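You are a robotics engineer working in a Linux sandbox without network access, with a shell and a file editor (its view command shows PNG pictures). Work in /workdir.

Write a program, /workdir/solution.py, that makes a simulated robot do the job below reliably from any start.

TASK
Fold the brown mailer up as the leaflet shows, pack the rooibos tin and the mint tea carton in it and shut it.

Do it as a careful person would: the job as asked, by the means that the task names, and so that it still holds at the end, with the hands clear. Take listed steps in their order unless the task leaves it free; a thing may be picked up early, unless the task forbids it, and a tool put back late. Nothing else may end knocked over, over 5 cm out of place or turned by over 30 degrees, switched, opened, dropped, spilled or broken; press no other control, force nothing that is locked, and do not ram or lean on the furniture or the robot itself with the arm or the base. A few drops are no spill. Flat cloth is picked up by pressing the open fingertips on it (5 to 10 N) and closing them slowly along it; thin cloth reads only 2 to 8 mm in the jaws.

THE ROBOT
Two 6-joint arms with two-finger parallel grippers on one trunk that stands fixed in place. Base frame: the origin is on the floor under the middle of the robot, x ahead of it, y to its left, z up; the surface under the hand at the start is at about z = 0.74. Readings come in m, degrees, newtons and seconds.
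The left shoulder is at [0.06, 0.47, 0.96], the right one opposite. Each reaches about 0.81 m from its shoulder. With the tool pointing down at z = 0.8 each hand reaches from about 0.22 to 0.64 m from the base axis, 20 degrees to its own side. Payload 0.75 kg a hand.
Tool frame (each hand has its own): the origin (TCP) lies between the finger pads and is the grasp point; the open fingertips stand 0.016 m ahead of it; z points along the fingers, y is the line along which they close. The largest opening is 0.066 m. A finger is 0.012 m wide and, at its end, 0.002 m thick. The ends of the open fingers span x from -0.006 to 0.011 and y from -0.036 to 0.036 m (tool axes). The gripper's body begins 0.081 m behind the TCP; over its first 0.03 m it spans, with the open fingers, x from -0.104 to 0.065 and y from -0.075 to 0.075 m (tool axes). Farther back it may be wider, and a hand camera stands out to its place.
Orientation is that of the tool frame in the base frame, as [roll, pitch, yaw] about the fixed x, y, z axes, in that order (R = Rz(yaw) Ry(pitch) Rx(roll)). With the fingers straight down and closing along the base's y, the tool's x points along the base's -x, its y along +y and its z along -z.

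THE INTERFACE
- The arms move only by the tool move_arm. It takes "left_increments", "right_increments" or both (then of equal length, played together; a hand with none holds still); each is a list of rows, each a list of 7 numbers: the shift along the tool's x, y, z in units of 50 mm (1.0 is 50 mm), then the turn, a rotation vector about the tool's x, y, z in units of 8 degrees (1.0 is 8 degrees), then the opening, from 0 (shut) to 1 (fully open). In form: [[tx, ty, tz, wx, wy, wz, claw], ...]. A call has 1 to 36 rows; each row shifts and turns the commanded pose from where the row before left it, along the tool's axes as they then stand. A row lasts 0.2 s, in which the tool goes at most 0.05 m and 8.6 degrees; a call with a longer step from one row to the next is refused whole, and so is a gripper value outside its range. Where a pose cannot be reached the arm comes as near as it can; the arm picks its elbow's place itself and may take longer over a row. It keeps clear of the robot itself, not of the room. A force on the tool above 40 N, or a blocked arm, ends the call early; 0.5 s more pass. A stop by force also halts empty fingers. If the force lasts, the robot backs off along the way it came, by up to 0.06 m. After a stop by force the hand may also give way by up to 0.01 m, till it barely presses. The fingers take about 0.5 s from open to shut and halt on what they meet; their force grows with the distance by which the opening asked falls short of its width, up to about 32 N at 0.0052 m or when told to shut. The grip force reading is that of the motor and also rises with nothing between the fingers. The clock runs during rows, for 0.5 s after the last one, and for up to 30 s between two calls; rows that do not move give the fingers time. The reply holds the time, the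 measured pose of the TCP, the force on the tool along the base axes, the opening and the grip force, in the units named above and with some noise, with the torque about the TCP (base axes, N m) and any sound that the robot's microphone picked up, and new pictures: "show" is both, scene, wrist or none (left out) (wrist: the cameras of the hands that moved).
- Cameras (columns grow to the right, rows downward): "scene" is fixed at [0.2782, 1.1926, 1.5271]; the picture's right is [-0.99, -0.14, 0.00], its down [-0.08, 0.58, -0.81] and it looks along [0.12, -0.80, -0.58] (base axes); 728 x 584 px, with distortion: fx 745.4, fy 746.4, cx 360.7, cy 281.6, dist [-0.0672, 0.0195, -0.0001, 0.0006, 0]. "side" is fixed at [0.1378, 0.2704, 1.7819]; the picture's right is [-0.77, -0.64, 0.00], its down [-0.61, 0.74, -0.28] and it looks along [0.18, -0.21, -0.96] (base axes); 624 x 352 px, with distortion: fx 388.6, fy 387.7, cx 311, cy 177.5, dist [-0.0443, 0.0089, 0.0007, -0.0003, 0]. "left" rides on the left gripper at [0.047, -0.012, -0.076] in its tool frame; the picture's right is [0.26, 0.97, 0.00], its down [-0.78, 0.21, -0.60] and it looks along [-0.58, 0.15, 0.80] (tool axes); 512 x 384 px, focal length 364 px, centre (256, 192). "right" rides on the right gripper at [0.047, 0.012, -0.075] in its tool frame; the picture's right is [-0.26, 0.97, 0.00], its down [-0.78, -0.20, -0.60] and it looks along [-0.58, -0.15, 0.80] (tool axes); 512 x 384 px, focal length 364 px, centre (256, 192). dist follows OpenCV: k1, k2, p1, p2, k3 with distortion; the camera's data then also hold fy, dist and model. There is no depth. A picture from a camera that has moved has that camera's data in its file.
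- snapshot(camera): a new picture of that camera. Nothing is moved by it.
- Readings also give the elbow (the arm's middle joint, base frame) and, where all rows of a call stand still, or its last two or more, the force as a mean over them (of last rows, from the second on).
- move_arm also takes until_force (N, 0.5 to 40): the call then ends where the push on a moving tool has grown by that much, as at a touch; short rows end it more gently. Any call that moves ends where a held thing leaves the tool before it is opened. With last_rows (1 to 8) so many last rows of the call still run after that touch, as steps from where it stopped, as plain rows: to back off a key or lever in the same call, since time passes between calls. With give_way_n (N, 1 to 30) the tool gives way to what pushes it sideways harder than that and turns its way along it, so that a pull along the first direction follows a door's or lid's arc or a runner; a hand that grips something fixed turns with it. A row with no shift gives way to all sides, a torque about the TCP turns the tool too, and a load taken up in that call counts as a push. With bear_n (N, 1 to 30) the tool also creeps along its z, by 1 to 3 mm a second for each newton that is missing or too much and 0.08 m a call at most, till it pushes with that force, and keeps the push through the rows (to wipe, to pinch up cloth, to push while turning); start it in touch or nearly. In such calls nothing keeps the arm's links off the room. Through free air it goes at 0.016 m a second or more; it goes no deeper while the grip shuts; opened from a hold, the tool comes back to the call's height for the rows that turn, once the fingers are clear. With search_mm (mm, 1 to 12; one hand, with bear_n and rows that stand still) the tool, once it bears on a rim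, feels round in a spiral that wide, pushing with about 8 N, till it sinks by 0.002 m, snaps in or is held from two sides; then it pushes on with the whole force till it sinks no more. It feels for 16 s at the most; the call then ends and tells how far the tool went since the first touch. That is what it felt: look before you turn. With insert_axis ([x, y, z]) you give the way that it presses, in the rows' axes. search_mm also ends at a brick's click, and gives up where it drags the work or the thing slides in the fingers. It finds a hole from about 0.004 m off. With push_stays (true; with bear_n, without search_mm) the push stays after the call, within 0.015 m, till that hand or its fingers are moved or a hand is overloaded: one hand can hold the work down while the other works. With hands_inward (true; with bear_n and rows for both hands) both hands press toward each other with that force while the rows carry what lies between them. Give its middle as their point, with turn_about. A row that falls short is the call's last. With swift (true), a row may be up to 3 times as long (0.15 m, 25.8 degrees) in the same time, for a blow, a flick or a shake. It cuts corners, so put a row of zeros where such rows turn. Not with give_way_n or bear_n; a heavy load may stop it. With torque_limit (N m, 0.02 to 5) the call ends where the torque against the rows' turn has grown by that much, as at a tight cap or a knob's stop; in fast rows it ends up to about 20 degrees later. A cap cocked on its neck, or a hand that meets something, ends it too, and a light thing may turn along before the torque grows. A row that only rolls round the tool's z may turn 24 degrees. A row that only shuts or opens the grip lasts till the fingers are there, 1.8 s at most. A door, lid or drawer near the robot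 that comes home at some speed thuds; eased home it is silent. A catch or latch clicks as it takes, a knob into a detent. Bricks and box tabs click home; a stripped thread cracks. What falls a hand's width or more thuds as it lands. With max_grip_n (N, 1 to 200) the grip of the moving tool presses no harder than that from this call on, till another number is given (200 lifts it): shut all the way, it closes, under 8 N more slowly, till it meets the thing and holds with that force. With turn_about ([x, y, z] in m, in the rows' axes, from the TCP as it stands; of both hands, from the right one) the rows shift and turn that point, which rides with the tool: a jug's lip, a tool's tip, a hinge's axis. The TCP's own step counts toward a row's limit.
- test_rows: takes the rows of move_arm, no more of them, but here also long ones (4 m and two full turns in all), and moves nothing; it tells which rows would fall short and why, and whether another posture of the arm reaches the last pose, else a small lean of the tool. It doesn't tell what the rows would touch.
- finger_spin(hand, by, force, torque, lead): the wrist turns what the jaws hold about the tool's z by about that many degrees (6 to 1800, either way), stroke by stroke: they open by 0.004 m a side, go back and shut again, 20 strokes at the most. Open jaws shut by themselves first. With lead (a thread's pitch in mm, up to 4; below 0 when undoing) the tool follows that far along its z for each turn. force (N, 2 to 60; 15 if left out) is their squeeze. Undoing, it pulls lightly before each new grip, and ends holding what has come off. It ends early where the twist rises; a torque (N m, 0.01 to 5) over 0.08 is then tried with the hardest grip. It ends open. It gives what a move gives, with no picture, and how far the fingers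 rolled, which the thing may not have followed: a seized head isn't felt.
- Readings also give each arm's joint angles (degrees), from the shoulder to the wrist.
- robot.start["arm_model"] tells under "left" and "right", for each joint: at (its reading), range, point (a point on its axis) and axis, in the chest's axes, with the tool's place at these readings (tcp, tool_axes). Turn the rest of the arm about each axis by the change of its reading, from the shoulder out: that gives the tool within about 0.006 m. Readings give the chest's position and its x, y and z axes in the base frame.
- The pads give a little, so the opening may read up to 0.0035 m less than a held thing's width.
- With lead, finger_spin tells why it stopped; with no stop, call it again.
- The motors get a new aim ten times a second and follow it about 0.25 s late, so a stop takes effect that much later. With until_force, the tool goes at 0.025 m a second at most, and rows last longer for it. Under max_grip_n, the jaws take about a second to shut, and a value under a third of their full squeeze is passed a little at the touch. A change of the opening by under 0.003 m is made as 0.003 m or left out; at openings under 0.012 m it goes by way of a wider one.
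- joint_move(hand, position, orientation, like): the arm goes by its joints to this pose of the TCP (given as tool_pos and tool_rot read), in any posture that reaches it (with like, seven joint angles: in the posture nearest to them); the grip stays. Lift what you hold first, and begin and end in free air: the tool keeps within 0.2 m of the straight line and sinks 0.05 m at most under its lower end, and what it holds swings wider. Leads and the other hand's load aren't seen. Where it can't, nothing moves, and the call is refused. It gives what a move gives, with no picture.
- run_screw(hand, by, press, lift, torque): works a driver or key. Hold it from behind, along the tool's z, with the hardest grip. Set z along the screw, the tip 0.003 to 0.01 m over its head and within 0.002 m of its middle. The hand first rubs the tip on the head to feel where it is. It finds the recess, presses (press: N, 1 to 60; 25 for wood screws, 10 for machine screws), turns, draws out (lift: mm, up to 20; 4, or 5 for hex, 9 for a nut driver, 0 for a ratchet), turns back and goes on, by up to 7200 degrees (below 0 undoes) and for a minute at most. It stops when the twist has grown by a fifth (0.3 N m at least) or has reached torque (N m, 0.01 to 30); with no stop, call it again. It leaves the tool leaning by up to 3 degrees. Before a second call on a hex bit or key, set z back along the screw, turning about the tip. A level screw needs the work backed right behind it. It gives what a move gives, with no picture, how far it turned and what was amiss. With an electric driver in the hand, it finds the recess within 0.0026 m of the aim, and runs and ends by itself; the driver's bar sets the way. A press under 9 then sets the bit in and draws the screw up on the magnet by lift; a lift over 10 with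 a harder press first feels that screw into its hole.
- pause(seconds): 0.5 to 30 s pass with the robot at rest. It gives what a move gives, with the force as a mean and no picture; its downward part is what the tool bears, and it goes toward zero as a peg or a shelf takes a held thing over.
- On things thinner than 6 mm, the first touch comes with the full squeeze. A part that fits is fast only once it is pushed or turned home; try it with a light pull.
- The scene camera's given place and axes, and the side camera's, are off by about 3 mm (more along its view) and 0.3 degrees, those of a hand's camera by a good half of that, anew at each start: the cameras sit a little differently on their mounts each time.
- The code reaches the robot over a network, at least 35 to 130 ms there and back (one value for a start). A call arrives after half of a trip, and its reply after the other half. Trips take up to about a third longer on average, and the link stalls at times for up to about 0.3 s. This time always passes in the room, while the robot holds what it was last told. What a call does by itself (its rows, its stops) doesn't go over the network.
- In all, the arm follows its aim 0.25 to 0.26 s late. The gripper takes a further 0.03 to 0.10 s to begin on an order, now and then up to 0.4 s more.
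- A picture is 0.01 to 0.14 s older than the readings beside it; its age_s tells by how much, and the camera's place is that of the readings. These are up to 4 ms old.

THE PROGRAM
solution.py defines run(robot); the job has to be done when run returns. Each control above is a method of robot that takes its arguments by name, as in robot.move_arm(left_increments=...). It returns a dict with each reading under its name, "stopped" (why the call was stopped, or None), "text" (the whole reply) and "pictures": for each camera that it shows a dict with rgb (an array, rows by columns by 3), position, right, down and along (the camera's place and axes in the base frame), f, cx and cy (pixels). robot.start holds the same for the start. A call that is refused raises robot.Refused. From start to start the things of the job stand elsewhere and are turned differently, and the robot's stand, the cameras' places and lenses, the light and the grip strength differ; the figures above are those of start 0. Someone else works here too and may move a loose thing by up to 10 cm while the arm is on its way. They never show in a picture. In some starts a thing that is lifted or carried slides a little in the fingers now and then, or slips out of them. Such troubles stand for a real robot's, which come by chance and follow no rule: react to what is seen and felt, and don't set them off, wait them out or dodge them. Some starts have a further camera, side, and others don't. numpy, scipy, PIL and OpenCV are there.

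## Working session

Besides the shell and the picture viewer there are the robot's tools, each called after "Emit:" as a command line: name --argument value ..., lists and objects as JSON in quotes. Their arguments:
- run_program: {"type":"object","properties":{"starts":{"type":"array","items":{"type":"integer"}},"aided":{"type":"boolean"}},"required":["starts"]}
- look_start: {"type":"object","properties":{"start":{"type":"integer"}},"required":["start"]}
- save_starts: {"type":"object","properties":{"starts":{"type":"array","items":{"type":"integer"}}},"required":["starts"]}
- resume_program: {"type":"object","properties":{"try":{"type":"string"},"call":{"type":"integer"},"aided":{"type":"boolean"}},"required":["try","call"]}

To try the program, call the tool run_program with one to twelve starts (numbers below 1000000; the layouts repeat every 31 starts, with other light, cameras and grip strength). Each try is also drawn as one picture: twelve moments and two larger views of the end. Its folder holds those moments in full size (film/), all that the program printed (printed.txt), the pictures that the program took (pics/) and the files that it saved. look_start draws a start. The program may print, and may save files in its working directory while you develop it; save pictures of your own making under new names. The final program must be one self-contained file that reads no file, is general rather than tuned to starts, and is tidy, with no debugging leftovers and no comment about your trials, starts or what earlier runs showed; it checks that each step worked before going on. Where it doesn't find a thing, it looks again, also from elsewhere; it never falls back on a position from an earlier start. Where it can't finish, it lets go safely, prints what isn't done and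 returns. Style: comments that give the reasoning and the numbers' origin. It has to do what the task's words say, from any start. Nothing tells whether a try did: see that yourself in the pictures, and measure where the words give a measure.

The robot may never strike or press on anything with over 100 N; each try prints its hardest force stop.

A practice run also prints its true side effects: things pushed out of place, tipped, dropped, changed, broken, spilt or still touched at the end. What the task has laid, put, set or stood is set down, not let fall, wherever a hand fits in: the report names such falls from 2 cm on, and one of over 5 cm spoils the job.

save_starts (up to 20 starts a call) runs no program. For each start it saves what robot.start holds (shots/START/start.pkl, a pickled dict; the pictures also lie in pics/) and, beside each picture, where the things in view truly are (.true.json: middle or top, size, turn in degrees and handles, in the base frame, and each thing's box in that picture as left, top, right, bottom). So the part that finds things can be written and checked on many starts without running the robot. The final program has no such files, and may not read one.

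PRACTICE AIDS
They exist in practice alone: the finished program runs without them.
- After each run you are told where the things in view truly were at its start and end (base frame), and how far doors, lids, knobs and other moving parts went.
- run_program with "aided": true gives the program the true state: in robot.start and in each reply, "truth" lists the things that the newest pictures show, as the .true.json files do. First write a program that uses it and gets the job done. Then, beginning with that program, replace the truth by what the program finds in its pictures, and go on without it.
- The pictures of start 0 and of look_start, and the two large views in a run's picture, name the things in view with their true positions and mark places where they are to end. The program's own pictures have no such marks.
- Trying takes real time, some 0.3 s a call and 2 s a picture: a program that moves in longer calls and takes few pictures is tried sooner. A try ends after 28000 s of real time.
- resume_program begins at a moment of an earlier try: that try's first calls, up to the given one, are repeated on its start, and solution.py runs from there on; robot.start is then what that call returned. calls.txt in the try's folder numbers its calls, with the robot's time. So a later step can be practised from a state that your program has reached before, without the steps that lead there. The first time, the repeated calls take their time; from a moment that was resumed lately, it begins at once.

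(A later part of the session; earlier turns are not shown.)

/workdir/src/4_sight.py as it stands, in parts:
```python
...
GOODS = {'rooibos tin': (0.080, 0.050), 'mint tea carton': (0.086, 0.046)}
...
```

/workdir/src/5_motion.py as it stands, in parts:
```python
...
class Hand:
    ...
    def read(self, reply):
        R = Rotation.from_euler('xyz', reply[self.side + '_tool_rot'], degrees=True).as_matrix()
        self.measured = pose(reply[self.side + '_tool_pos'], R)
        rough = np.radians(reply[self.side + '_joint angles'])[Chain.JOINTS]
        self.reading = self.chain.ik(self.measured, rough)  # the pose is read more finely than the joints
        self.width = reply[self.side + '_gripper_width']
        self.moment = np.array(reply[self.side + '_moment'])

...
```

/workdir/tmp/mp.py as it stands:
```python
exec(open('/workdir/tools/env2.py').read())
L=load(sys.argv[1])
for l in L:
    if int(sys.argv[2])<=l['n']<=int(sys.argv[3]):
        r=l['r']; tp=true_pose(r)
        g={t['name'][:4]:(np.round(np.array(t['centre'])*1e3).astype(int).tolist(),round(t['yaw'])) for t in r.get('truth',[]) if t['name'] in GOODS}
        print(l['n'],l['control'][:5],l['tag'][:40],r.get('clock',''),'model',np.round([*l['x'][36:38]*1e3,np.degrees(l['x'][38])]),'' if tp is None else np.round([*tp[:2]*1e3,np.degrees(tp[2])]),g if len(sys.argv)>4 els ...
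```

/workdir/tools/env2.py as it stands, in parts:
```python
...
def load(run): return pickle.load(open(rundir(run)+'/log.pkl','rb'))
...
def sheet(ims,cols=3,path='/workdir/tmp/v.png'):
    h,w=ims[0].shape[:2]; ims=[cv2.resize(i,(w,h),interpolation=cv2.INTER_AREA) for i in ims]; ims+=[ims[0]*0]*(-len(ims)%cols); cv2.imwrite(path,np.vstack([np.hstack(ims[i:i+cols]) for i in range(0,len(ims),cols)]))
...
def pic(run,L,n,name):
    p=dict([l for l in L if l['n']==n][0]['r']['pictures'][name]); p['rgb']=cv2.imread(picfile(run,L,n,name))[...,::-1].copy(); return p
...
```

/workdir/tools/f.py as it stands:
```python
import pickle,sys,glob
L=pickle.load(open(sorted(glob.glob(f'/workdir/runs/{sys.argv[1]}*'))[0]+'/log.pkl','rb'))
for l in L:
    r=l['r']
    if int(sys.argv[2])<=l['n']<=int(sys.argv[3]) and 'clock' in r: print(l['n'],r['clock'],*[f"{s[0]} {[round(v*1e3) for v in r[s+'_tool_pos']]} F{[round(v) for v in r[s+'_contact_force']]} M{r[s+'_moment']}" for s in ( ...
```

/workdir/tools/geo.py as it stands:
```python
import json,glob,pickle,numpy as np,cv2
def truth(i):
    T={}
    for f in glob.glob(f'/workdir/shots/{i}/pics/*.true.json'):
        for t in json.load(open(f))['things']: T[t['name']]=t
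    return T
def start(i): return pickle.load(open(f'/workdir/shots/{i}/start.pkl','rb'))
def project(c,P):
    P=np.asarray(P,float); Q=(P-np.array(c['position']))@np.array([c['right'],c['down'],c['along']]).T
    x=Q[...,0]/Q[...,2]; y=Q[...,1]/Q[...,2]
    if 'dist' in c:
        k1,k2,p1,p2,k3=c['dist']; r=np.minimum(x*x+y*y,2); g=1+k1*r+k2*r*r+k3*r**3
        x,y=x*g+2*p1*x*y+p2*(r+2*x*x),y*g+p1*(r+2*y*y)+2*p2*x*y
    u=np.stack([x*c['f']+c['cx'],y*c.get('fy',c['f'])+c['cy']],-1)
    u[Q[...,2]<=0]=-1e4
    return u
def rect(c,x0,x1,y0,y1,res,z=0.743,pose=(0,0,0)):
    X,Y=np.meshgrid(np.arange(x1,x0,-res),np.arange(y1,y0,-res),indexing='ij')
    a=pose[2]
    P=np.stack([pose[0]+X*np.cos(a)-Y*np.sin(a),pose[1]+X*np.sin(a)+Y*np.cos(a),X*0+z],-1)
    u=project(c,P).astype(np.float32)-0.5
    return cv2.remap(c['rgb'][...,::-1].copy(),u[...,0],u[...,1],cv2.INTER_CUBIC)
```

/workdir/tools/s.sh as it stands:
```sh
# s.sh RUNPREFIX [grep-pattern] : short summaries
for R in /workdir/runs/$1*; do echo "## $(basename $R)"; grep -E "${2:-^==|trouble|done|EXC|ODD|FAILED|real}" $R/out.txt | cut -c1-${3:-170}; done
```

```bash
cd /workdir && python3 - <<'EOF'
import cv2,numpy as np,glob
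F=[f'runs/087_start14/film/{n}.png' for n in ('05_58s','06_75s','07_89s')]
ims=[cv2.imread(f) for f in F]; print(ims[0].shape)
P=sorted(glob.glob('runs/087_start14/pics/*'))
print(P[20:45])
exec(open('/workdir/tools/env2.py').read())
L=load('087_start14')
ims+=[pic('087_start14',L,n,s)['rgb'][...,::-1] for n,s in ((44,'right'),(50,'right'),(51,'scene'))]
sheet([cv2.resize(i,(640,480)) for i in ims],3)
EOF
```

```text
(400, 640, 3)
['runs/087_start14/pics/011_left.json', 'runs/087_start14/pics/011_left.png', 'runs/087_start14/pics/012_right.json', 'runs/087_start14/pics/012_right.png', 'runs/087_start14/pics/015_left.json', 'runs/087_start14/pics/015_left.png', 'runs/087_start14/pics/016_right.json', 'runs/087_start14/pics/016_right.png', 'runs/087_start14/pics/018_left.json', 'runs/087_start14/pics/018_left.png', 'runs/087_start14/pics/019_right.json', 'runs/087_start14/pics/019_right.png', 'runs/087_start14/pics/022_scene.json', 'runs/087_start14/pics/022_scene.png', 'runs/087_start14/pics/023_side.json', 'runs/087_start14/pics/023_side.png', 'runs/087_start14/pics/024_left.json', 'runs/087_start14/pics/024_left.png', 'runs/087_start14/pics/025_right.json', 'runs/087_start14/pics/025_right.png', 'runs/087_start14/pics/028_left.json', 'runs/087_start14/pics/028_left.png', 'runs/087_start14/pics/029_right.json', 'runs/087_start14/pics/029_right.png', 'runs/087_start14/pics/030_scene.json']
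```

View /workdir/tmp/v.png

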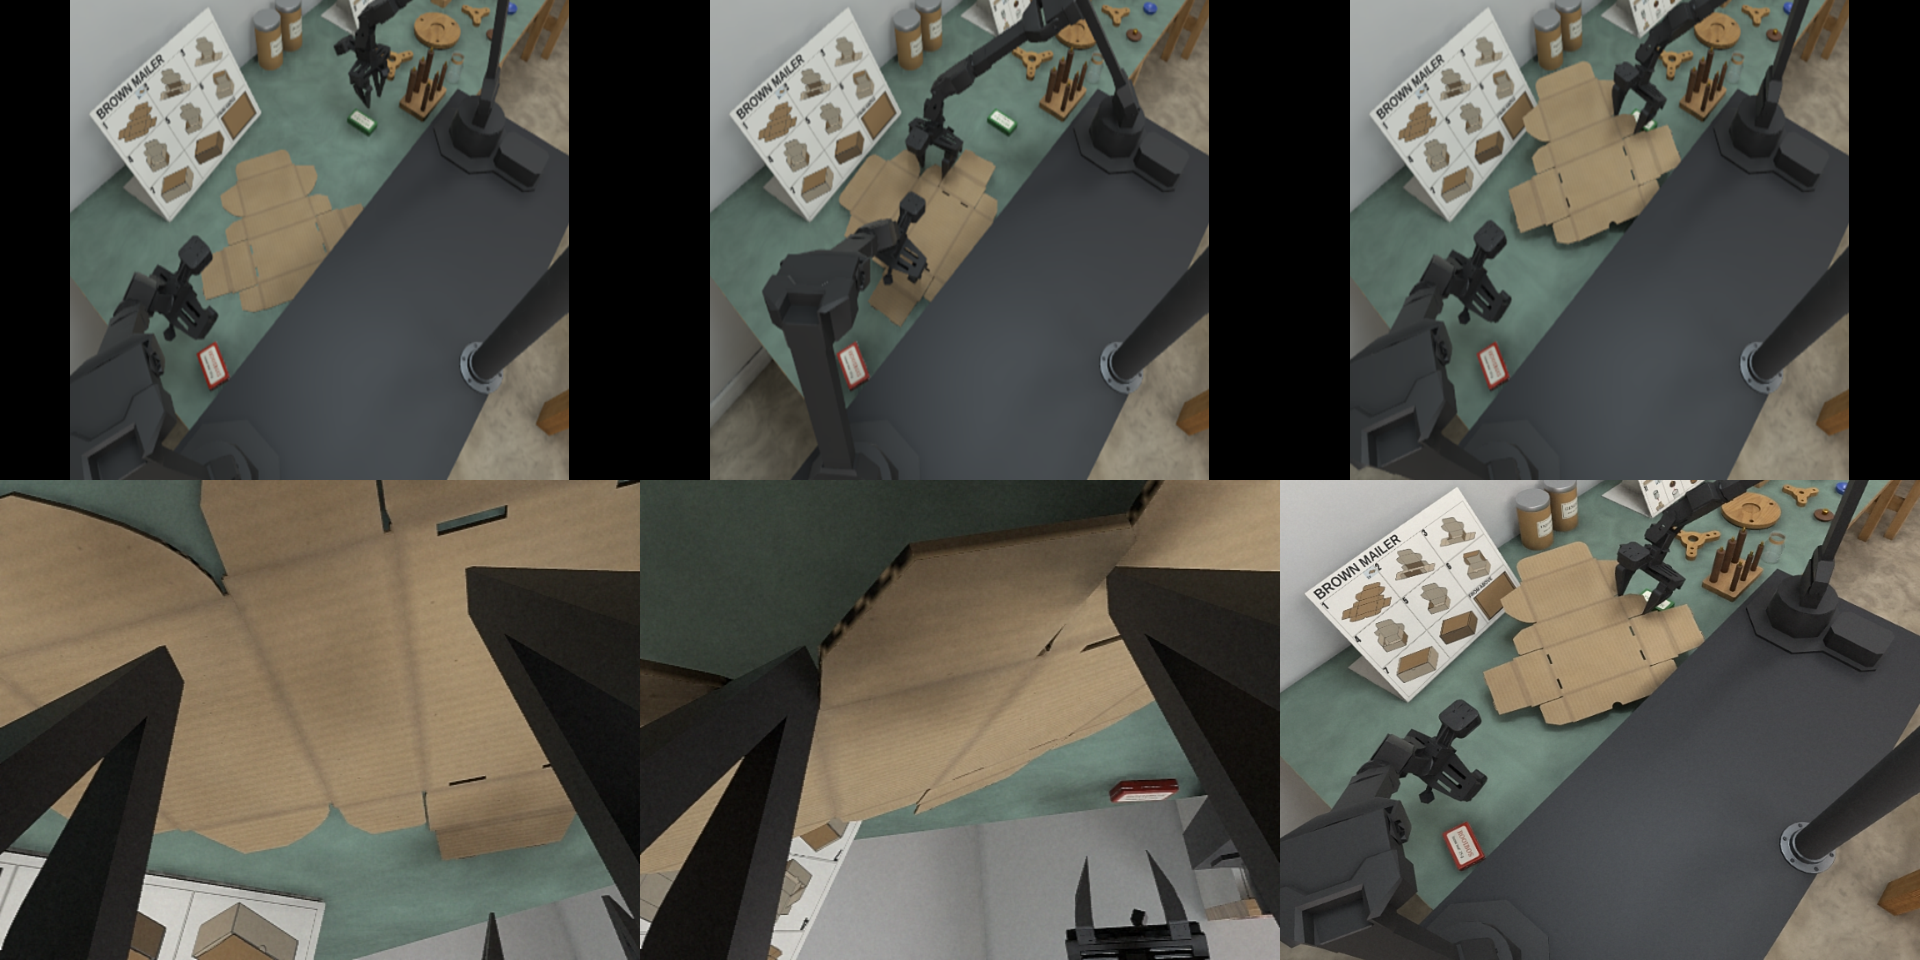

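```bash
cd /workdir && cat > tmp/jumps.py <<'EOF'
exec(open('/workdir/tools/env2.py').read())
for R in sorted(sum((glob.glob(f'/workdir/runs/{a}*') for a in sys.argv[1:]),[])):
    run=R.split('/')[-1]
    try: L=load(run)
    except Exception: continue
    last={}
    for l in L:
        for t in l['r'].get('truth',[]):
            n=t['name']
            if n in GOODS or n=='brown mailer':
                c=np.array(t['centre'])
                if n in last and np.linalg.norm(c-last[n][0])>0.015:
                    tags={e['tag'].split('<')[0] for e in L if last[n][1]<e['n']<=l['n']}
                    if not tags&({'carry','set_down','draw_out'} if n in GOODS else {'drag','square_tray'}):
                        print(run,n,last[n][1],l['n'],(last[n][0]*1e3).round(),(c*1e3).round(),sorted(tags)[:5])
                last[n]=c,l['n']
EOF
python3 tmp/jumps.py 07 08 | cut -c1-170 | head -60
```

```text
070_start18 brown mailer 227 228 [395.   4. 741.] [413.   7. 742.] ['over']
070_start18 rooibos tin 227 228 [398.  36. 752.] [418.  38. 753.] ['over']
070_start18 mint tea carton 227 228 [398. -36. 752.] [416. -34. 753.] ['over']
070_start18 brown mailer 230 231 [416.   8. 741.] [449.  36. 741.] ['off']
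070_start18 rooibos tin 230 231 [421.  40. 752.] [469.  61. 752.] ['off']
070_start18 mint tea carton 229 231 [417. -32. 752.] [426.   1. 752.] ['home', 'off']
072_start18 rooibos tin 224 225 [401.  33. 752.] [386.  31. 752.] ['release']
077_start2 brown mailer 61 62 [322. -33. 741.] [315. -11. 742.] ['slide']
077_start2 brown mailer 104 105 [310. -11. 742.] [424. -10. 741.] ['slide']
077_start2 brown mailer 114 115 [424. -10. 742.] [443.  -7. 742.] ['slide']
077_start2 brown mailer 138 139 [447. -11. 741.] [481.   0. 741.] ['withdraw']
077_start2 brown mailer 149 150 [481.   0. 742.] [427.  -2. 741.] ['slide']
077_start2 brown mailer 159 160 [427.  -2. 742.] [411.  -6. 741.] ['slide']
077_start2 brown mailer 195 196 [411.  -6. 742.] [384.  -5. 741.] ['slide']
079_start2 brown mailer 136 137 [445.  -8. 741.] [482. -14. 741.] ['push_front']
079_start2 brown mailer 150 151 [480. -15. 742.] [454.  -1. 741.] ['slide']
079_start2 brown mailer 158 159 [454.  -1. 741.] [489.  -4. 741.] ['push_front']
079_start2 brown mailer 172 173 [487.  -5. 742.] [457.  -5. 741.] ['slide']
079_start2 brown mailer 180 181 [457.  -5. 741.] [491.  -8. 741.] ['push_front']
079_start2 brown mailer 194 195 [490.  -9. 742.] [456.  -4. 742.] ['slide']
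079_start2 brown mailer 202 203 [455.  -4. 741.] [491.  -6. 741.] ['push_front']
080_start2 brown mailer 150 151 [447.  -9. 742.] [405.  -4. 741.] ['slide']
080_start2 brown mailer 190 191 [404.   0. 742.] [374.  -6. 741.] ['slide']
081_start2 brown mailer 190 191 [404.   0. 742.] [372.  -4. 741.] ['slide']
082_start2 brown mailer 190 191 [404.   0. 742.] [374.  -3. 741.] ['slide']
083_start12 brown mailer 50 51 [ 324. -134.  741.] [316.  10. 742.] ['slide']
083_start12 brown mailer 83 84 [318.   5. 742.] [437.   3. 741.] ['slide']
083_start12 brown mailer 129 130 [458.   3. 742.] [414.   1. 741.] ['slide']
083_start12 brown mailer 177 178 [405.   1. 742.] [375.   2. 741.] ['slide']
083_start12 brown mailer 235 236 [373.  -5. 741.] [378. -21. 741.] ['withdraw']
083_start26 brown mailer 46 47 [ 360. -131.  741.] [318.   3. 742.] ['slide']
083_start26 brown mailer 89 90 [314.  -5. 742.] [439.   2. 741.] ['slide']
083_start26 brown mailer 135 136 [457.  -3. 742.] [413.  -2. 742.] ['slide']
083_start26 brown mailer 185 186 [408.   2. 742.] [376.  -1. 742.] ['slide']
083_start7 brown mailer 64 65 [330.  35. 741.] [316.   2. 742.] ['slide']
083_start7 brown mailer 97 98 [318.  -1. 742.] [439.   2. 741.] ['slide']
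083_start7 brown mailer 107 108 [439.   2. 742.] [454.   1. 741.] ['slide']
083_start7 brown mailer 143 144 [458.  -1. 742.] [414.   1. 742.] ['slide']
083_start7 brown mailer 181 182 [415.  -1. 742.] [379.   0. 741.] ['slide']
085_start0 brown mailer 329 330 [369.  -2. 744.] [338.  61. 778.] ['roll_side']
085_start0 brown mailer 330 331 [338.  61. 778.] [375. 114. 741.] ['watch']
085_start10 brown mailer 236 237 [366.   7. 741.] [335. -51. 791.] ['roll_side']
085_start10 brown mailer 237 238 [335. -51. 791.] [354. -94. 742.] ['watch']
085_start6 brown mailer 247 248 [376.  15. 744.] [350.  12. 741.] ['roll_side']
085_start6 brown mailer 275 276 [378.   4. 744.] [354.   2. 741.] ['roll_side']
085_start6 brown mailer 310 311 [376.   7. 744.] [353.   6. 741.] ['roll_side']
085_start6 brown mailer 353 354 [375.   6. 743.] [351.   4. 741.] ['roll_side']
085_start8 brown mailer 199 200 [374.  -4. 741.] [358.  -6. 741.] ['withdraw']
085_start8 brown mailer 238 239 [357.  -6. 741.] [340. -20. 741.] ['withdraw']
085_start8 brown mailer 321 322 [370.   4. 741.] [374. -23. 741.] ['carry']
085_start8 rooibos tin 334 335 [371.  19. 752.] [368.  49. 752.] ['drag']
085_start8 mint tea carton 334 335 [373. -30. 752.] [366.  -6. 752.] ['drag']
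085_start8 brown mailer 365 366 [361.  -5. 741.] [342.  11. 741.] ['pinch']
085_start8 rooibos tin 365 366 [363.  58. 752.] [355.  72. 752.] ['pinch']
085_start8 mint tea carton 365 366 [360.  -9. 752.] [340.   2. 752.] ['pinch']
085_start8 rooibos tin 376 377 [355.  73. 752.] [375.  60. 752.] ['drag']
085_start8 mint tea carton 376 377 [340.  -5. 752.] [378. -23. 752.] ['drag']
085_start8 brown mailer 423 424 [352. -13. 741.] [336. -21. 745.] ['shut_lid']
085_start8 rooibos tin 423 424 [363.  49. 752.] [343.  41. 756.] ['shut_lid']
085_start8 mint tea carton 423 424 [361. -33. 752.] [346. -41. 757.] ['shut_lid']
```

```bash
cd /workdir && for s in 15 16 25 27; do sh tools/s.sh 087_start$s "trouble\|==" 170 | grep -B1 "trouble" | grep -v "jaws do not fit" | grep -v "^--"; echo; done
```

```text
(no output)
```

```bash
cd /workdir && cat tools/s.sh; for s in 15 16 25 27; do echo "## $s"; grep -E "^trouble|^==" runs/087_start$s/out.txt | grep -v "jaws do not fit" | grep -B1 "^trouble" | grep -v "^--" | cut -c1-200; done; python3 tmp/jumps.py 087 | cut -c1-170
```

```text
# s.sh RUNPREFIX [grep-pattern] : short summaries
for R in /workdir/runs/$1*; do echo "## $(basename $R)"; grep -E "${2:-^==|trouble|done|EXC|ODD|FAILED|real}" $R/out.txt | cut -c1-${3:-170}; done
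## 15
== raise the back wall from #26 t=31
trouble: stopped in row 5 (right hand): the force on the tool passed its limit at 40 N (the readings are from after the stop); the commanded pose is now the measured one
## 16
== roll the right wall in from #161 t=429
trouble: stopped in row 6 (right hand): the force on the tool passed its limit at 40 N (the readings are from after the stop); the commanded pose is now the measured one
## 25
== roll the right wall in from #159 t=417
trouble: the outer wall has not stayed up
## 27
== raise the back wall from #26 t=30
trouble: the left hand has not got hold of the rooibos tin (opening 29.4 mm)
== raise the back wall from #39 t=52
trouble: stopped in row 8 (left hand): the held thing left the tool; the commanded pose is now the measured one
== raise the back wall from #53 t=79
trouble: the wing has not come up
== roll the left wall in from #269 t=637
trouble: the tabs have not clicked
087_start14 brown mailer 47 48 [307.  -2. 760.] [ 328. -112.  822.] ['watch']
087_start14 brown mailer 53 54 [ 329. -113.  822.] [ 308. -109.  773.] ['withdraw']
087_start24 mint tea carton 30 31 [ 335. -406.  749.] [ 267. -425.  749.] ['take']
087_start27 rooibos tin 30 31 [294. 313. 749.] [253. 261. 764.] ['take']
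087_start27 rooibos tin 31 32 [253. 261. 764.] [237. 260. 749.] ['take']
```

```bash
cd /workdir && python3 tmp/mp.py 087_start24 26 52 g | cut -c1-200;  python3 tmp/mp.py 087_start27 26 60 g | cut -c1-220; grep -E "^trouble|^==" runs/087_start24/out.txt | cut -c1-150; python3 tools/f.py 087_start27 27 45 l;  python3 tools/f.py 087_start24 27 33 r
```

```text
26 snaps look<watch  model [325. -26. -30.] [327. -25. -30.] {'rooi': ([235, 390, 749], -20), 'mint': ([335, -406, 749], -157)} 
27 move_ locate<park 36.1 model [325. -27. -30.] [327. -25. -30.] {'rooi': ([235, 390, 749], -20), 'mint': ([335, -406, 749], -157)} 
28 snaps locate<park  model [325. -27. -30.] [327. -25. -30.] {'rooi': ([235, 390, 749], -20), 'mint': ([335, -406, 749], -157)} 
29 move_ locate<take 38.0 model [325. -27. -30.] [327. -25. -30.] {'rooi': ([235, 390, 749], -20), 'mint': ([335, -406, 749], -157)} 
30 snaps locate<take  model [325. -27. -30.] [327. -25. -30.] {'rooi': ([235, 390, 749], -20), 'mint': ([335, -406, 749], -157)} 
31 move_ take<move 40.5 model [325. -27. -30.] [327. -25. -30.] {'rooi': ([235, 390, 749], -20), 'mint': ([267, -425, 749], -157)} 
32 move_ take<move 42.5 model [325. -27. -30.] [327. -25. -30.] {'rooi': ([235, 390, 749], -20), 'mint': ([267, -425, 749], -157)} 
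33 move_ withdraw 43.7 model [325. -27. -30.] [327. -25. -30.] {'rooi': ([235, 390, 749], -20), 'mint': ([267, -425, 749], -157)} 
34 move_ withdraw 45.1 model [325. -27. -30.] [327. -25. -30.] {'rooi': ([235, 390, 749], -20), 'mint': ([267, -425, 749], -157)} 
35 move_ withdraw 47.0 model [325. -27. -30.] [327. -25. -30.] {'rooi': ([235, 390, 749], -20), 'mint': ([267, -425, 749], -157)} 
36 move_ withdraw 51.3 model [325. -27. -30.] [327. -25. -30.] {'rooi': ([235, 390, 749], -20), 'mint': ([267, -425, 749], -157)} 
37 move_ watch 52.9 model [325. -27. -30.] [327. -25. -30.] {'rooi': ([235, 390, 749], -20), 'mint': ([267, -425, 749], -157)} 
38 snaps look<watch  model [325. -27. -30.] [327. -25. -30.] {'rooi': ([235, 390, 749], -20), 'mint': ([267, -425, 749], -157)} 
39 snaps look<watch  model [325. -27. -30.] [327. -25. -30.] {'rooi': ([235, 390, 749], -20), 'mint': ([267, -425, 749], -157)} 
40 snaps look<watch  model [325. -27. -30.] [327. -25. -30.] {'rooi': ([235, 390, 749], -20), 'mint': ([267, -425, 749], -157)} 
41 move_ locate<park 59.1 model [325. -26. -30.] [327. -25. -30.] {'rooi': ([235, 390, 749], -20), 'mint': ([267, -425, 749], -157)} 
42 snaps locate<park  model [325. -26. -30.] [327. -25. -30.] {'rooi': ([235, 390, 749], -20), 'mint': ([267, -425, 749], -157)} 
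43 move_ locate<park 61.2 model [325. -26. -30.] [327. -25. -30.] {'rooi': ([235, 390, 749], -20), 'mint': ([267, -425, 749], -157)} 
44 snaps locate<park  model [325. -26. -30.] [327. -25. -30.] {'rooi': ([235, 390, 749], -20), 'mint': ([267, -425, 749], -157)} 
45 move_ watch<clear_table 65.1 model [325. -26. -30.] [327. -25. -30.] {'rooi': ([235, 390, 749], -20), 'mint': ([267, -425, 749], -157)} 
46 snaps look<watch  model [325. -26. -30.] [327. -25. -30.] {'rooi': ([235, 390, 749], -20), 'mint': ([267, -425, 749], -157)} 
47 snaps look<watch  model [325. -26. -30.] [327. -25. -30.] {'rooi': ([235, 390, 749], -20), 'mint': ([267, -425, 749], -157)} 
48 snaps look<watch  model [325. -26. -30.] [327. -25. -30.] {'rooi': ([235, 390, 749], -20), 'mint': ([267, -425, 749], -157)} 
49 move_ slide<back_wall 69.1 model [325. -26. -30.] [327. -25. -30.] {'rooi': ([235, 390, 749], -20), 'mint': ([267, -425, 749], -157)} 
50 snaps look<slide  model [325. -26. -30.] [327. -25. -30.] {'rooi': ([235, 390, 749], -20), 'mint': ([267, -425, 749], -157)} 
51 snaps look<slide  model [325. -26. -30.] [327. -25. -30.] {'rooi': ([235, 390, 749], -20), 'mint': ([267, -425, 749], -157)} 
52 snaps look<slide  model [325. -26. -30.] [327. -25. -30.] {'rooi': ([235, 390, 749], -20), 'mint': ([267, -425, 749], -157)} 
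26 snaps look<watch  model [275.   3.  26.] [271.   2.  25.] {'rooi': ([294, 313, 749], 172), 'mint': ([477, -262, 749], -79)} 
27 move_ locate<park 35.7 model [275.   3.  26.] [271.   2.  25.] {'rooi': ([294, 313, 749], 172), 'mint': ([477, -262, 749], -79)} 
28 snaps locate<park  model [275.   3.  26.] [271.   2.  25.] {'rooi': ([294, 313, 749], 172), 'mint': ([477, -262, 749], -79)} 
29 move_ locate<take 37.6 model [275.   3.  26.] [271.   2.  25.] {'rooi': ([294, 313, 749], 172), 'mint': ([477, -262, 749], -79)} 
30 snaps locate<take  model [275.   3.  26.] [271.   2.  25.] {'rooi': ([294, 313, 749], 172), 'mint': ([477, -262, 749], -79)} 
31 move_ take<move 40.1 model [275.   3.  26.] [271.   2.  25.] {'rooi': ([253, 261, 764], 172), 'mint': ([477, -262, 749], -79)} 
32 move_ take<move 42.1 model [275.   3.  26.] [271.   2.  25.] {'rooi': ([237, 260, 749], -178), 'mint': ([477, -262, 749], -79)} 
33 move_ withdraw 43.5 model [275.   3.  26.] [271.   2.  25.] {'rooi': ([237, 260, 749], -178), 'mint': ([477, -262, 749], -79)} 
34 move_ withdraw 48.3 model [275.   3.  26.] [271.   2.  25.] {'rooi': ([237, 260, 749], -178), 'mint': ([477, -262, 749], -79)} 
35 move_ withdraw 50.2 model [275.   3.  26.] [271.   2.  25.] {'rooi': ([237, 260, 749], -178), 'mint': ([477, -262, 749], -79)} 
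36 move_ watch 51.8 model [275.   3.  26.] [271.   2.  25.] {'rooi': ([237, 260, 749], -178), 'mint': ([477, -262, 749], -79)} 
37 snaps look<watch  model [275.   3.  26.] [271.   2.  25.] {'rooi': ([237, 260, 749], -178), 'mint': ([477, -262, 749], -79)} 
38 snaps look<watch  model [275.   3.  26.] [271.   2.  25.] {'rooi': ([237, 260, 749], -178), 'mint': ([477, -262, 749], -79)} 
39 snaps look<watch  model [275.   3.  26.] [271.   2.  25.] {'rooi': ([237, 260, 749], -178), 'mint': ([477, -262, 749], -79)} 
40 move_ locate<park 58.5 model [274.   3.  26.] [271.   2.  25.] {'rooi': ([237, 260, 749], -178), 'mint': ([477, -262, 749], -79)} 
41 snaps locate<park  model [274.   3.  26.] [271.   2.  25.] {'rooi': ([237, 260, 749], -178), 'mint': ([477, -262, 749], -79)} 
42 move_ locate<take 60.4 model [274.   3.  26.] [271.   2.  25.] {'rooi': ([237, 260, 749], -178), 'mint': ([477, -262, 749], -79)} 
43 snaps locate<take  model [274.   3.  26.] [271.   2.  25.] {'rooi': ([237, 260, 749], -178), 'mint': ([477, -262, 749], -79)} 
44 move_ take<move 62.9 model [274.   3.  26.] [271.   2.  25.] {'rooi': ([237, 260, 749], -178), 'mint': ([477, -262, 749], -79)} 
45 move_ take<move 65.8 model [274.   3.  26.] [271.   2.  25.] {'rooi': ([237, 259, 749], -178), 'mint': ([477, -262, 749], -79)} 
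46 move_ carry<move 69.4 model [274.   3.  26.] [271.   2.  25.] {'rooi': ([249, 377, 749], -179), 'mint': ([477, -262, 749], -79)} stopped in row 8 (left hand): the held thing left 
47 move_ withdraw 70.7 model [274.   3.  26.] [271.   2.  25.] {'rooi': ([249, 377, 749], -179), 'mint': ([477, -262, 749], -79)} 
48 move_ withdraw 75.5 model [274.   3.  26.] [271.   2.  25.] {'rooi': ([249, 377, 749], -179), 'mint': ([477, -262, 749], -79)} 
49 move_ withdraw 77.4 model [274.   3.  26.] [271.   2.  25.] {'rooi': ([249, 377, 749], -179), 'mint': ([477, -262, 749], -79)} 
50 move_ watch 79.0 model [274.   3.  26.] [271.   2.  25.] {'rooi': ([249, 377, 749], -179), 'mint': ([477, -262, 749], -79)} 
51 snaps look<watch  model [274.   3.  26.] [271.   2.  25.] {'rooi': ([249, 377, 749], -179), 'mint': ([477, -262, 749], -79)} 
52 snaps look<watch  model [274.   3.  26.] [271.   2.  25.] {'rooi': ([249, 377, 749], -179), 'mint': ([477, -262, 749], -79)} 
53 snaps look<watch  model [274.   3.  26.] [271.   2.  25.] {'rooi': ([249, 377, 749], -179), 'mint': ([477, -262, 749], -79)} 
54 snaps seek<locate  model [275.   3.  26.] [271.   2.  25.] {'rooi': ([249, 377, 749], -179), 'mint': ([477, -262, 749], -79)} 
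55 snaps seek<locate  model [275.   3.  26.] [271.   2.  25.] {'rooi': ([249, 377, 749], -179), 'mint': ([477, -262, 749], -79)} 
56 snaps seek<locate  model [275.   3.  26.] [271.   2.  25.] {'rooi': ([249, 377, 749], -179), 'mint': ([477, -262, 749], -79)} 
57 snaps seek<locate  model [275.   3.  26.] [271.   2.  25.] {'rooi': ([249, 377, 749], -179), 'mint': ([477, -262, 749], -79)} 
58 move_ locate<park 85.8 model [275.   3.  26.] [271.   2.  25.] {'rooi': ([249, 377, 749], -179), 'mint': ([477, -262, 749], -79)} 
59 snaps locate<park  model [275.   3.  26.] [271.   2.  25.] {'rooi': ([249, 377, 749], -179), 'mint': ([477, -262, 749], -79)} 
60 move_ watch<clear_table 90.3 model [275.   3.  26.] [271.   2.  25.] {'rooi': ([249, 377, 749], -179), 'mint': ([477, -262, 749], -79)} 
== find the mailer from #0 t=0
== raise the back wall from #26 t=30
trouble: the right hand has not got hold of the mint tea carton (opening 31.2 mm)
== raise the back wall from #40 t=53
== lift the front wall from #92 t=191
== raise the front wall from #116 t=262
== fold the left ears in from #128 t=319
== fold the right ears in from #152 t=380
== roll the right wall in from #165 t=428
== roll the left wall in from #201 t=523
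== pack the rooibos tin from #230 t=609
== pack the mint tea carton from #246 t=643
== pack the mint tea carton from #262 t=675
== fold the tuck flap from #278 t=704
== fold the left wing in from #295 t=761
== fold the right wing in from #306 t=797
== crease the lid from #316 t=832
== shut the lid from #323 t=858
== shut the lid from #338 t=890
== shut the lid from #344 t=904
== shut the lid from #350 t=919
== shut the lid from #356 t=933
27 35.7 l [270, 315, 846] F[1, 0, 4] M[0.17, 0.22, -0.08] 
29 37.6 l [271, 316, 847] F[0, 0, 5] M[0.18, 0.16, -0.09] 
31 40.1 l [307, 310, 771] F[-1, 7, 32] M[-0.64, 0.66, -0.05] 
32 42.1 l [299, 311, 758] F[0, 1, 4] M[0.03, 0.04, 0.04] 
33 43.5 l [300, 313, 759] F[6, -3, -7] M[-0.04, -0.13, -0.05] 
34 48.3 l [306, 252, 856] F[9, -5, -3] M[0.05, 0.2, -0.15] 
35 50.2 l [306, 252, 856] F[9, -5, -4] M[0.04, 0.2, -0.16] 
36 51.8 l [307, 252, 858] F[0, -1, -8] M[-0.05, -0.23, 0.14] 
40 58.5 l [214, 259, 846] F[1, -1, 5] M[0.22, 0.19, -0.08] 
42 60.4 l [216, 260, 846] F[1, -1, 5] M[0.21, 0.14, -0.08] 
44 62.9 l [244, 262, 758] F[1, 0, 5] M[0.17, 0.22, -0.03] 
45 65.8 l [244, 261, 760] F[6, -4, -1] M[0.06, 0.11, -0.02] 
27 36.1 r [315, -416, 849] F[1, 1, 4] M[-0.02, 0.26, 0.01] 
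29 38.0 r [312, -414, 849] F[2, 1, 5] M[-0.09, 0.27, 0.04] 
31 40.5 r [338, -402, 758] F[-1, 0, 4] M[-0.05, 0.26, -0.04] 
32 42.5 r [342, -402, 759] F[-8, -1, 2] M[0.09, -0.24, -0.01] 
33 43.7 r [338, -404, 758] F[1, 0, 3] M[0.01, 0.02, -0.05] 
```

```bash
cd /workdir && for s in 15 16; do python3 - <<EOF
exec(open('/workdir/tools/env2.py').read())
L=load('087_start$s')
for l in L:
    if l['r'].get('stopped') and 'force' in l['r']['stopped']: n=l['n']
print(n)
import os
os.system(f'python3 tmp/mp.py 087_start$s {n-8} {n+8} | cut -c1-150; python3 tools/f.py 087_start$s {n-3} {n+3}')
EOF
done
```

```text
67 move_ lift_wing<back_wall 105.6 model [311.   0.  -0.] [312.   2.  -1.]  
68 move_ watch<back_wall 112.4 model [311.   0.  -0.] [312.   2.  -1.]  
69 snaps look<watch  model [311.   0.  -0.] [312.   2.  -1.]  
70 snaps look<watch  model [311.   0.  -0.] [312.   2.  -1.]  
71 snaps look<watch  model [311.   0.  -0.] [312.   2.  -1.]  
72 move_ back_wall 120.9 model [312.   3.  -1.] [312.   2.  -1.]  
73 move_ lift_back<back_wall 128.8 model [312.   3.  -1.] [312.   2.  -1.]  
74 move_ lift_back<back_wall 136.6 model [312.   3.  -1.] [311.   0.  -3.]  
75 move_ lift_back<back_wall 138.1 model [312.   3.  -1.] [311.   0.  -4.]  stopped in row 5 (right hand): the force on the to
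76 move_ withdraw 139.3 model [312.   3.  -1.] [310.   0.  -5.]  
77 move_ withdraw 140.7 model [312.   3.  -1.] [310.   0.  -4.]  
78 move_ withdraw 149.4 model [312.   3.  -1.] [307.   1.  -3.]  
79 move_ withdraw 155.7 model [312.   3.  -1.] [307.   1.  -3.]  
80 move_ watch 157.3 model [312.   3.  -1.] [307.   1.  -3.]  
81 snaps look<watch  model [312.   3.  -1.] [307.   1.  -3.]  
82 snaps look<watch  model [312.   3.  -1.] [307.   1.  -3.]  
83 snaps look<watch  model [312.   3.  -1.] [307.   1.  -3.]  
72 120.9 l [308, 251, 861] F[4, -2, -3] M[0.02, 0.06, -0.07] r [300, 2, 759] F[4, 8, 28] M[0.68, 0.06, -0.03] 
73 128.8 l [422, 191, 864] F[-8, 2, 2] M[0.18, -0.18, 0.08] r [300, 2, 759] F[2, 4, 26] M[0.65, 0.03, -0.04] 
74 136.6 l [422, 98, 812] F[11, 3, -10] M[0.42, -0.14, 0.27] r [300, 1, 759] F[0, -1, 29] M[1.18, -0.11, -0.03] 
75 138.1 l [416, 103, 817] F[-6, 3, 0] M[-0.16, 0.1, -0.09] r [300, 0, 759] F[1, 2, 5] M[0.37, 0.0, 0.03] stopped in row 5 (right hand): the force on the tool passed 
76 139.3 l [419, 105, 816] F[-3, 4, 0] M[0.05, 0.01, -0.03] r [300, 0, 760] F[2, 4, 0] M[0.08, -0.04, 0.04] 
77 140.7 l [419, 103, 817] F[4, 0, -1] M[0.22, -0.13, 0.12] r [299, 1, 761] F[2, 3, -1] M[0.0, 0.05, -0.02] 
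78 149.4 l [311, 251, 859] F[9, -4, -3] M[-0.06, 0.22, -0.02] r [299, 2, 762] F[3, 4, -1] M[-0.15, 0.11, -0.01] 
75
167 move_ drag<slide 439.1 model [406.   4.   2.] [372.   2.   1.]  
168 move_ watch<slide 441.2 model [370.   0.   0.] [372.   2.   1.]  
169 snaps look<watch  model [370.   0.   0.] [372.   2.   1.]  
170 snaps look<watch  model [370.   0.   0.] [372.   2.   1.]  
171 snaps look<watch  model [370.   0.   0.] [372.   2.   1.]  
172 move_ side_wall 449.4 model [372.   0.   1.] [372.   2.   1.]  
173 move_ stand_side<side_wall 453.2 model [372.   0.   1.] [372.   2.   1.]  
174 move_ pry<stand_side 455.5 model [372.   0.   1.] [372.   2.   1.]  
175 move_ pry<stand_side 457.1 model [372.   0.   1.] [372.   2.   1.]  stopped in row 6 (right hand): the force on the to
176 move_ withdraw 458.4 model [372.   0.   1.] [372.   2.   1.]  
177 move_ withdraw 464.5 model [372.   0.   1.] [372.   2.   1.]  
178 move_ withdraw 469.2 model [372.   0.   1.] [372.   2.   1.]  
179 move_ watch 470.9 model [372.   0.   1.] [372.   2.   1.]  
180 snaps look<watch  model [372.   0.   1.] [372.   2.   1.]  
181 snaps look<watch  model [372.   0.   1.] [372.   2.   1.]  
182 snaps look<watch  model [372.   0.   1.] [372.   2.   1.]  
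183 move_ side_wall 479.8 model [372.   0.   1.] [372.   2.   1.]  
172 449.4 l [364, 48, 759] F[5, -6, 19] M[-0.28, -0.31, 0.0] r [372, -250, 860] F[6, 3, -4] M[-0.08, -0.13, -0.06] 
173 453.2 l [363, 48, 759] F[6, -7, 20] M[-0.16, -0.31, -0.01] r [363, -204, 791] F[-7, -6, 3] M[-0.02, 0.19, -0.07] 
174 455.5 l [363, 48, 759] F[5, -6, 19] M[-0.14, -0.28, -0.04] r [361, -208, 762] F[-6, -2, 19] M[-0.51, -0.04, -0.12] 
175 457.1 l [363, 48, 759] F[0, 0, 4] M[-0.05, -0.01, 0.07] r [363, -206, 762] F[4, 4, 4] M[-0.37, -0.1, -0.08] stopped in row 6 (right hand): the force on the tool passed 
176 458.4 l [363, 48, 760] F[-3, 1, -1] M[-0.13, -0.22, 0.04] r [362, -206, 762] F[4, 4, 2] M[-0.24, 0.27, -0.02] 
177 464.5 l [372, 253, 859] F[9, -4, -4] M[0.07, -0.03, -0.1] r [362, -206, 762] F[2, 2, -2] M[-0.08, 0.23, -0.04] 
178 469.2 l [372, 253, 859] F[7, -4, -5] M[0.03, 0.02, -0.09] r [374, -250, 863] F[8, 6, -5] M[-0.08, -0.25, -0.05] 
175
```

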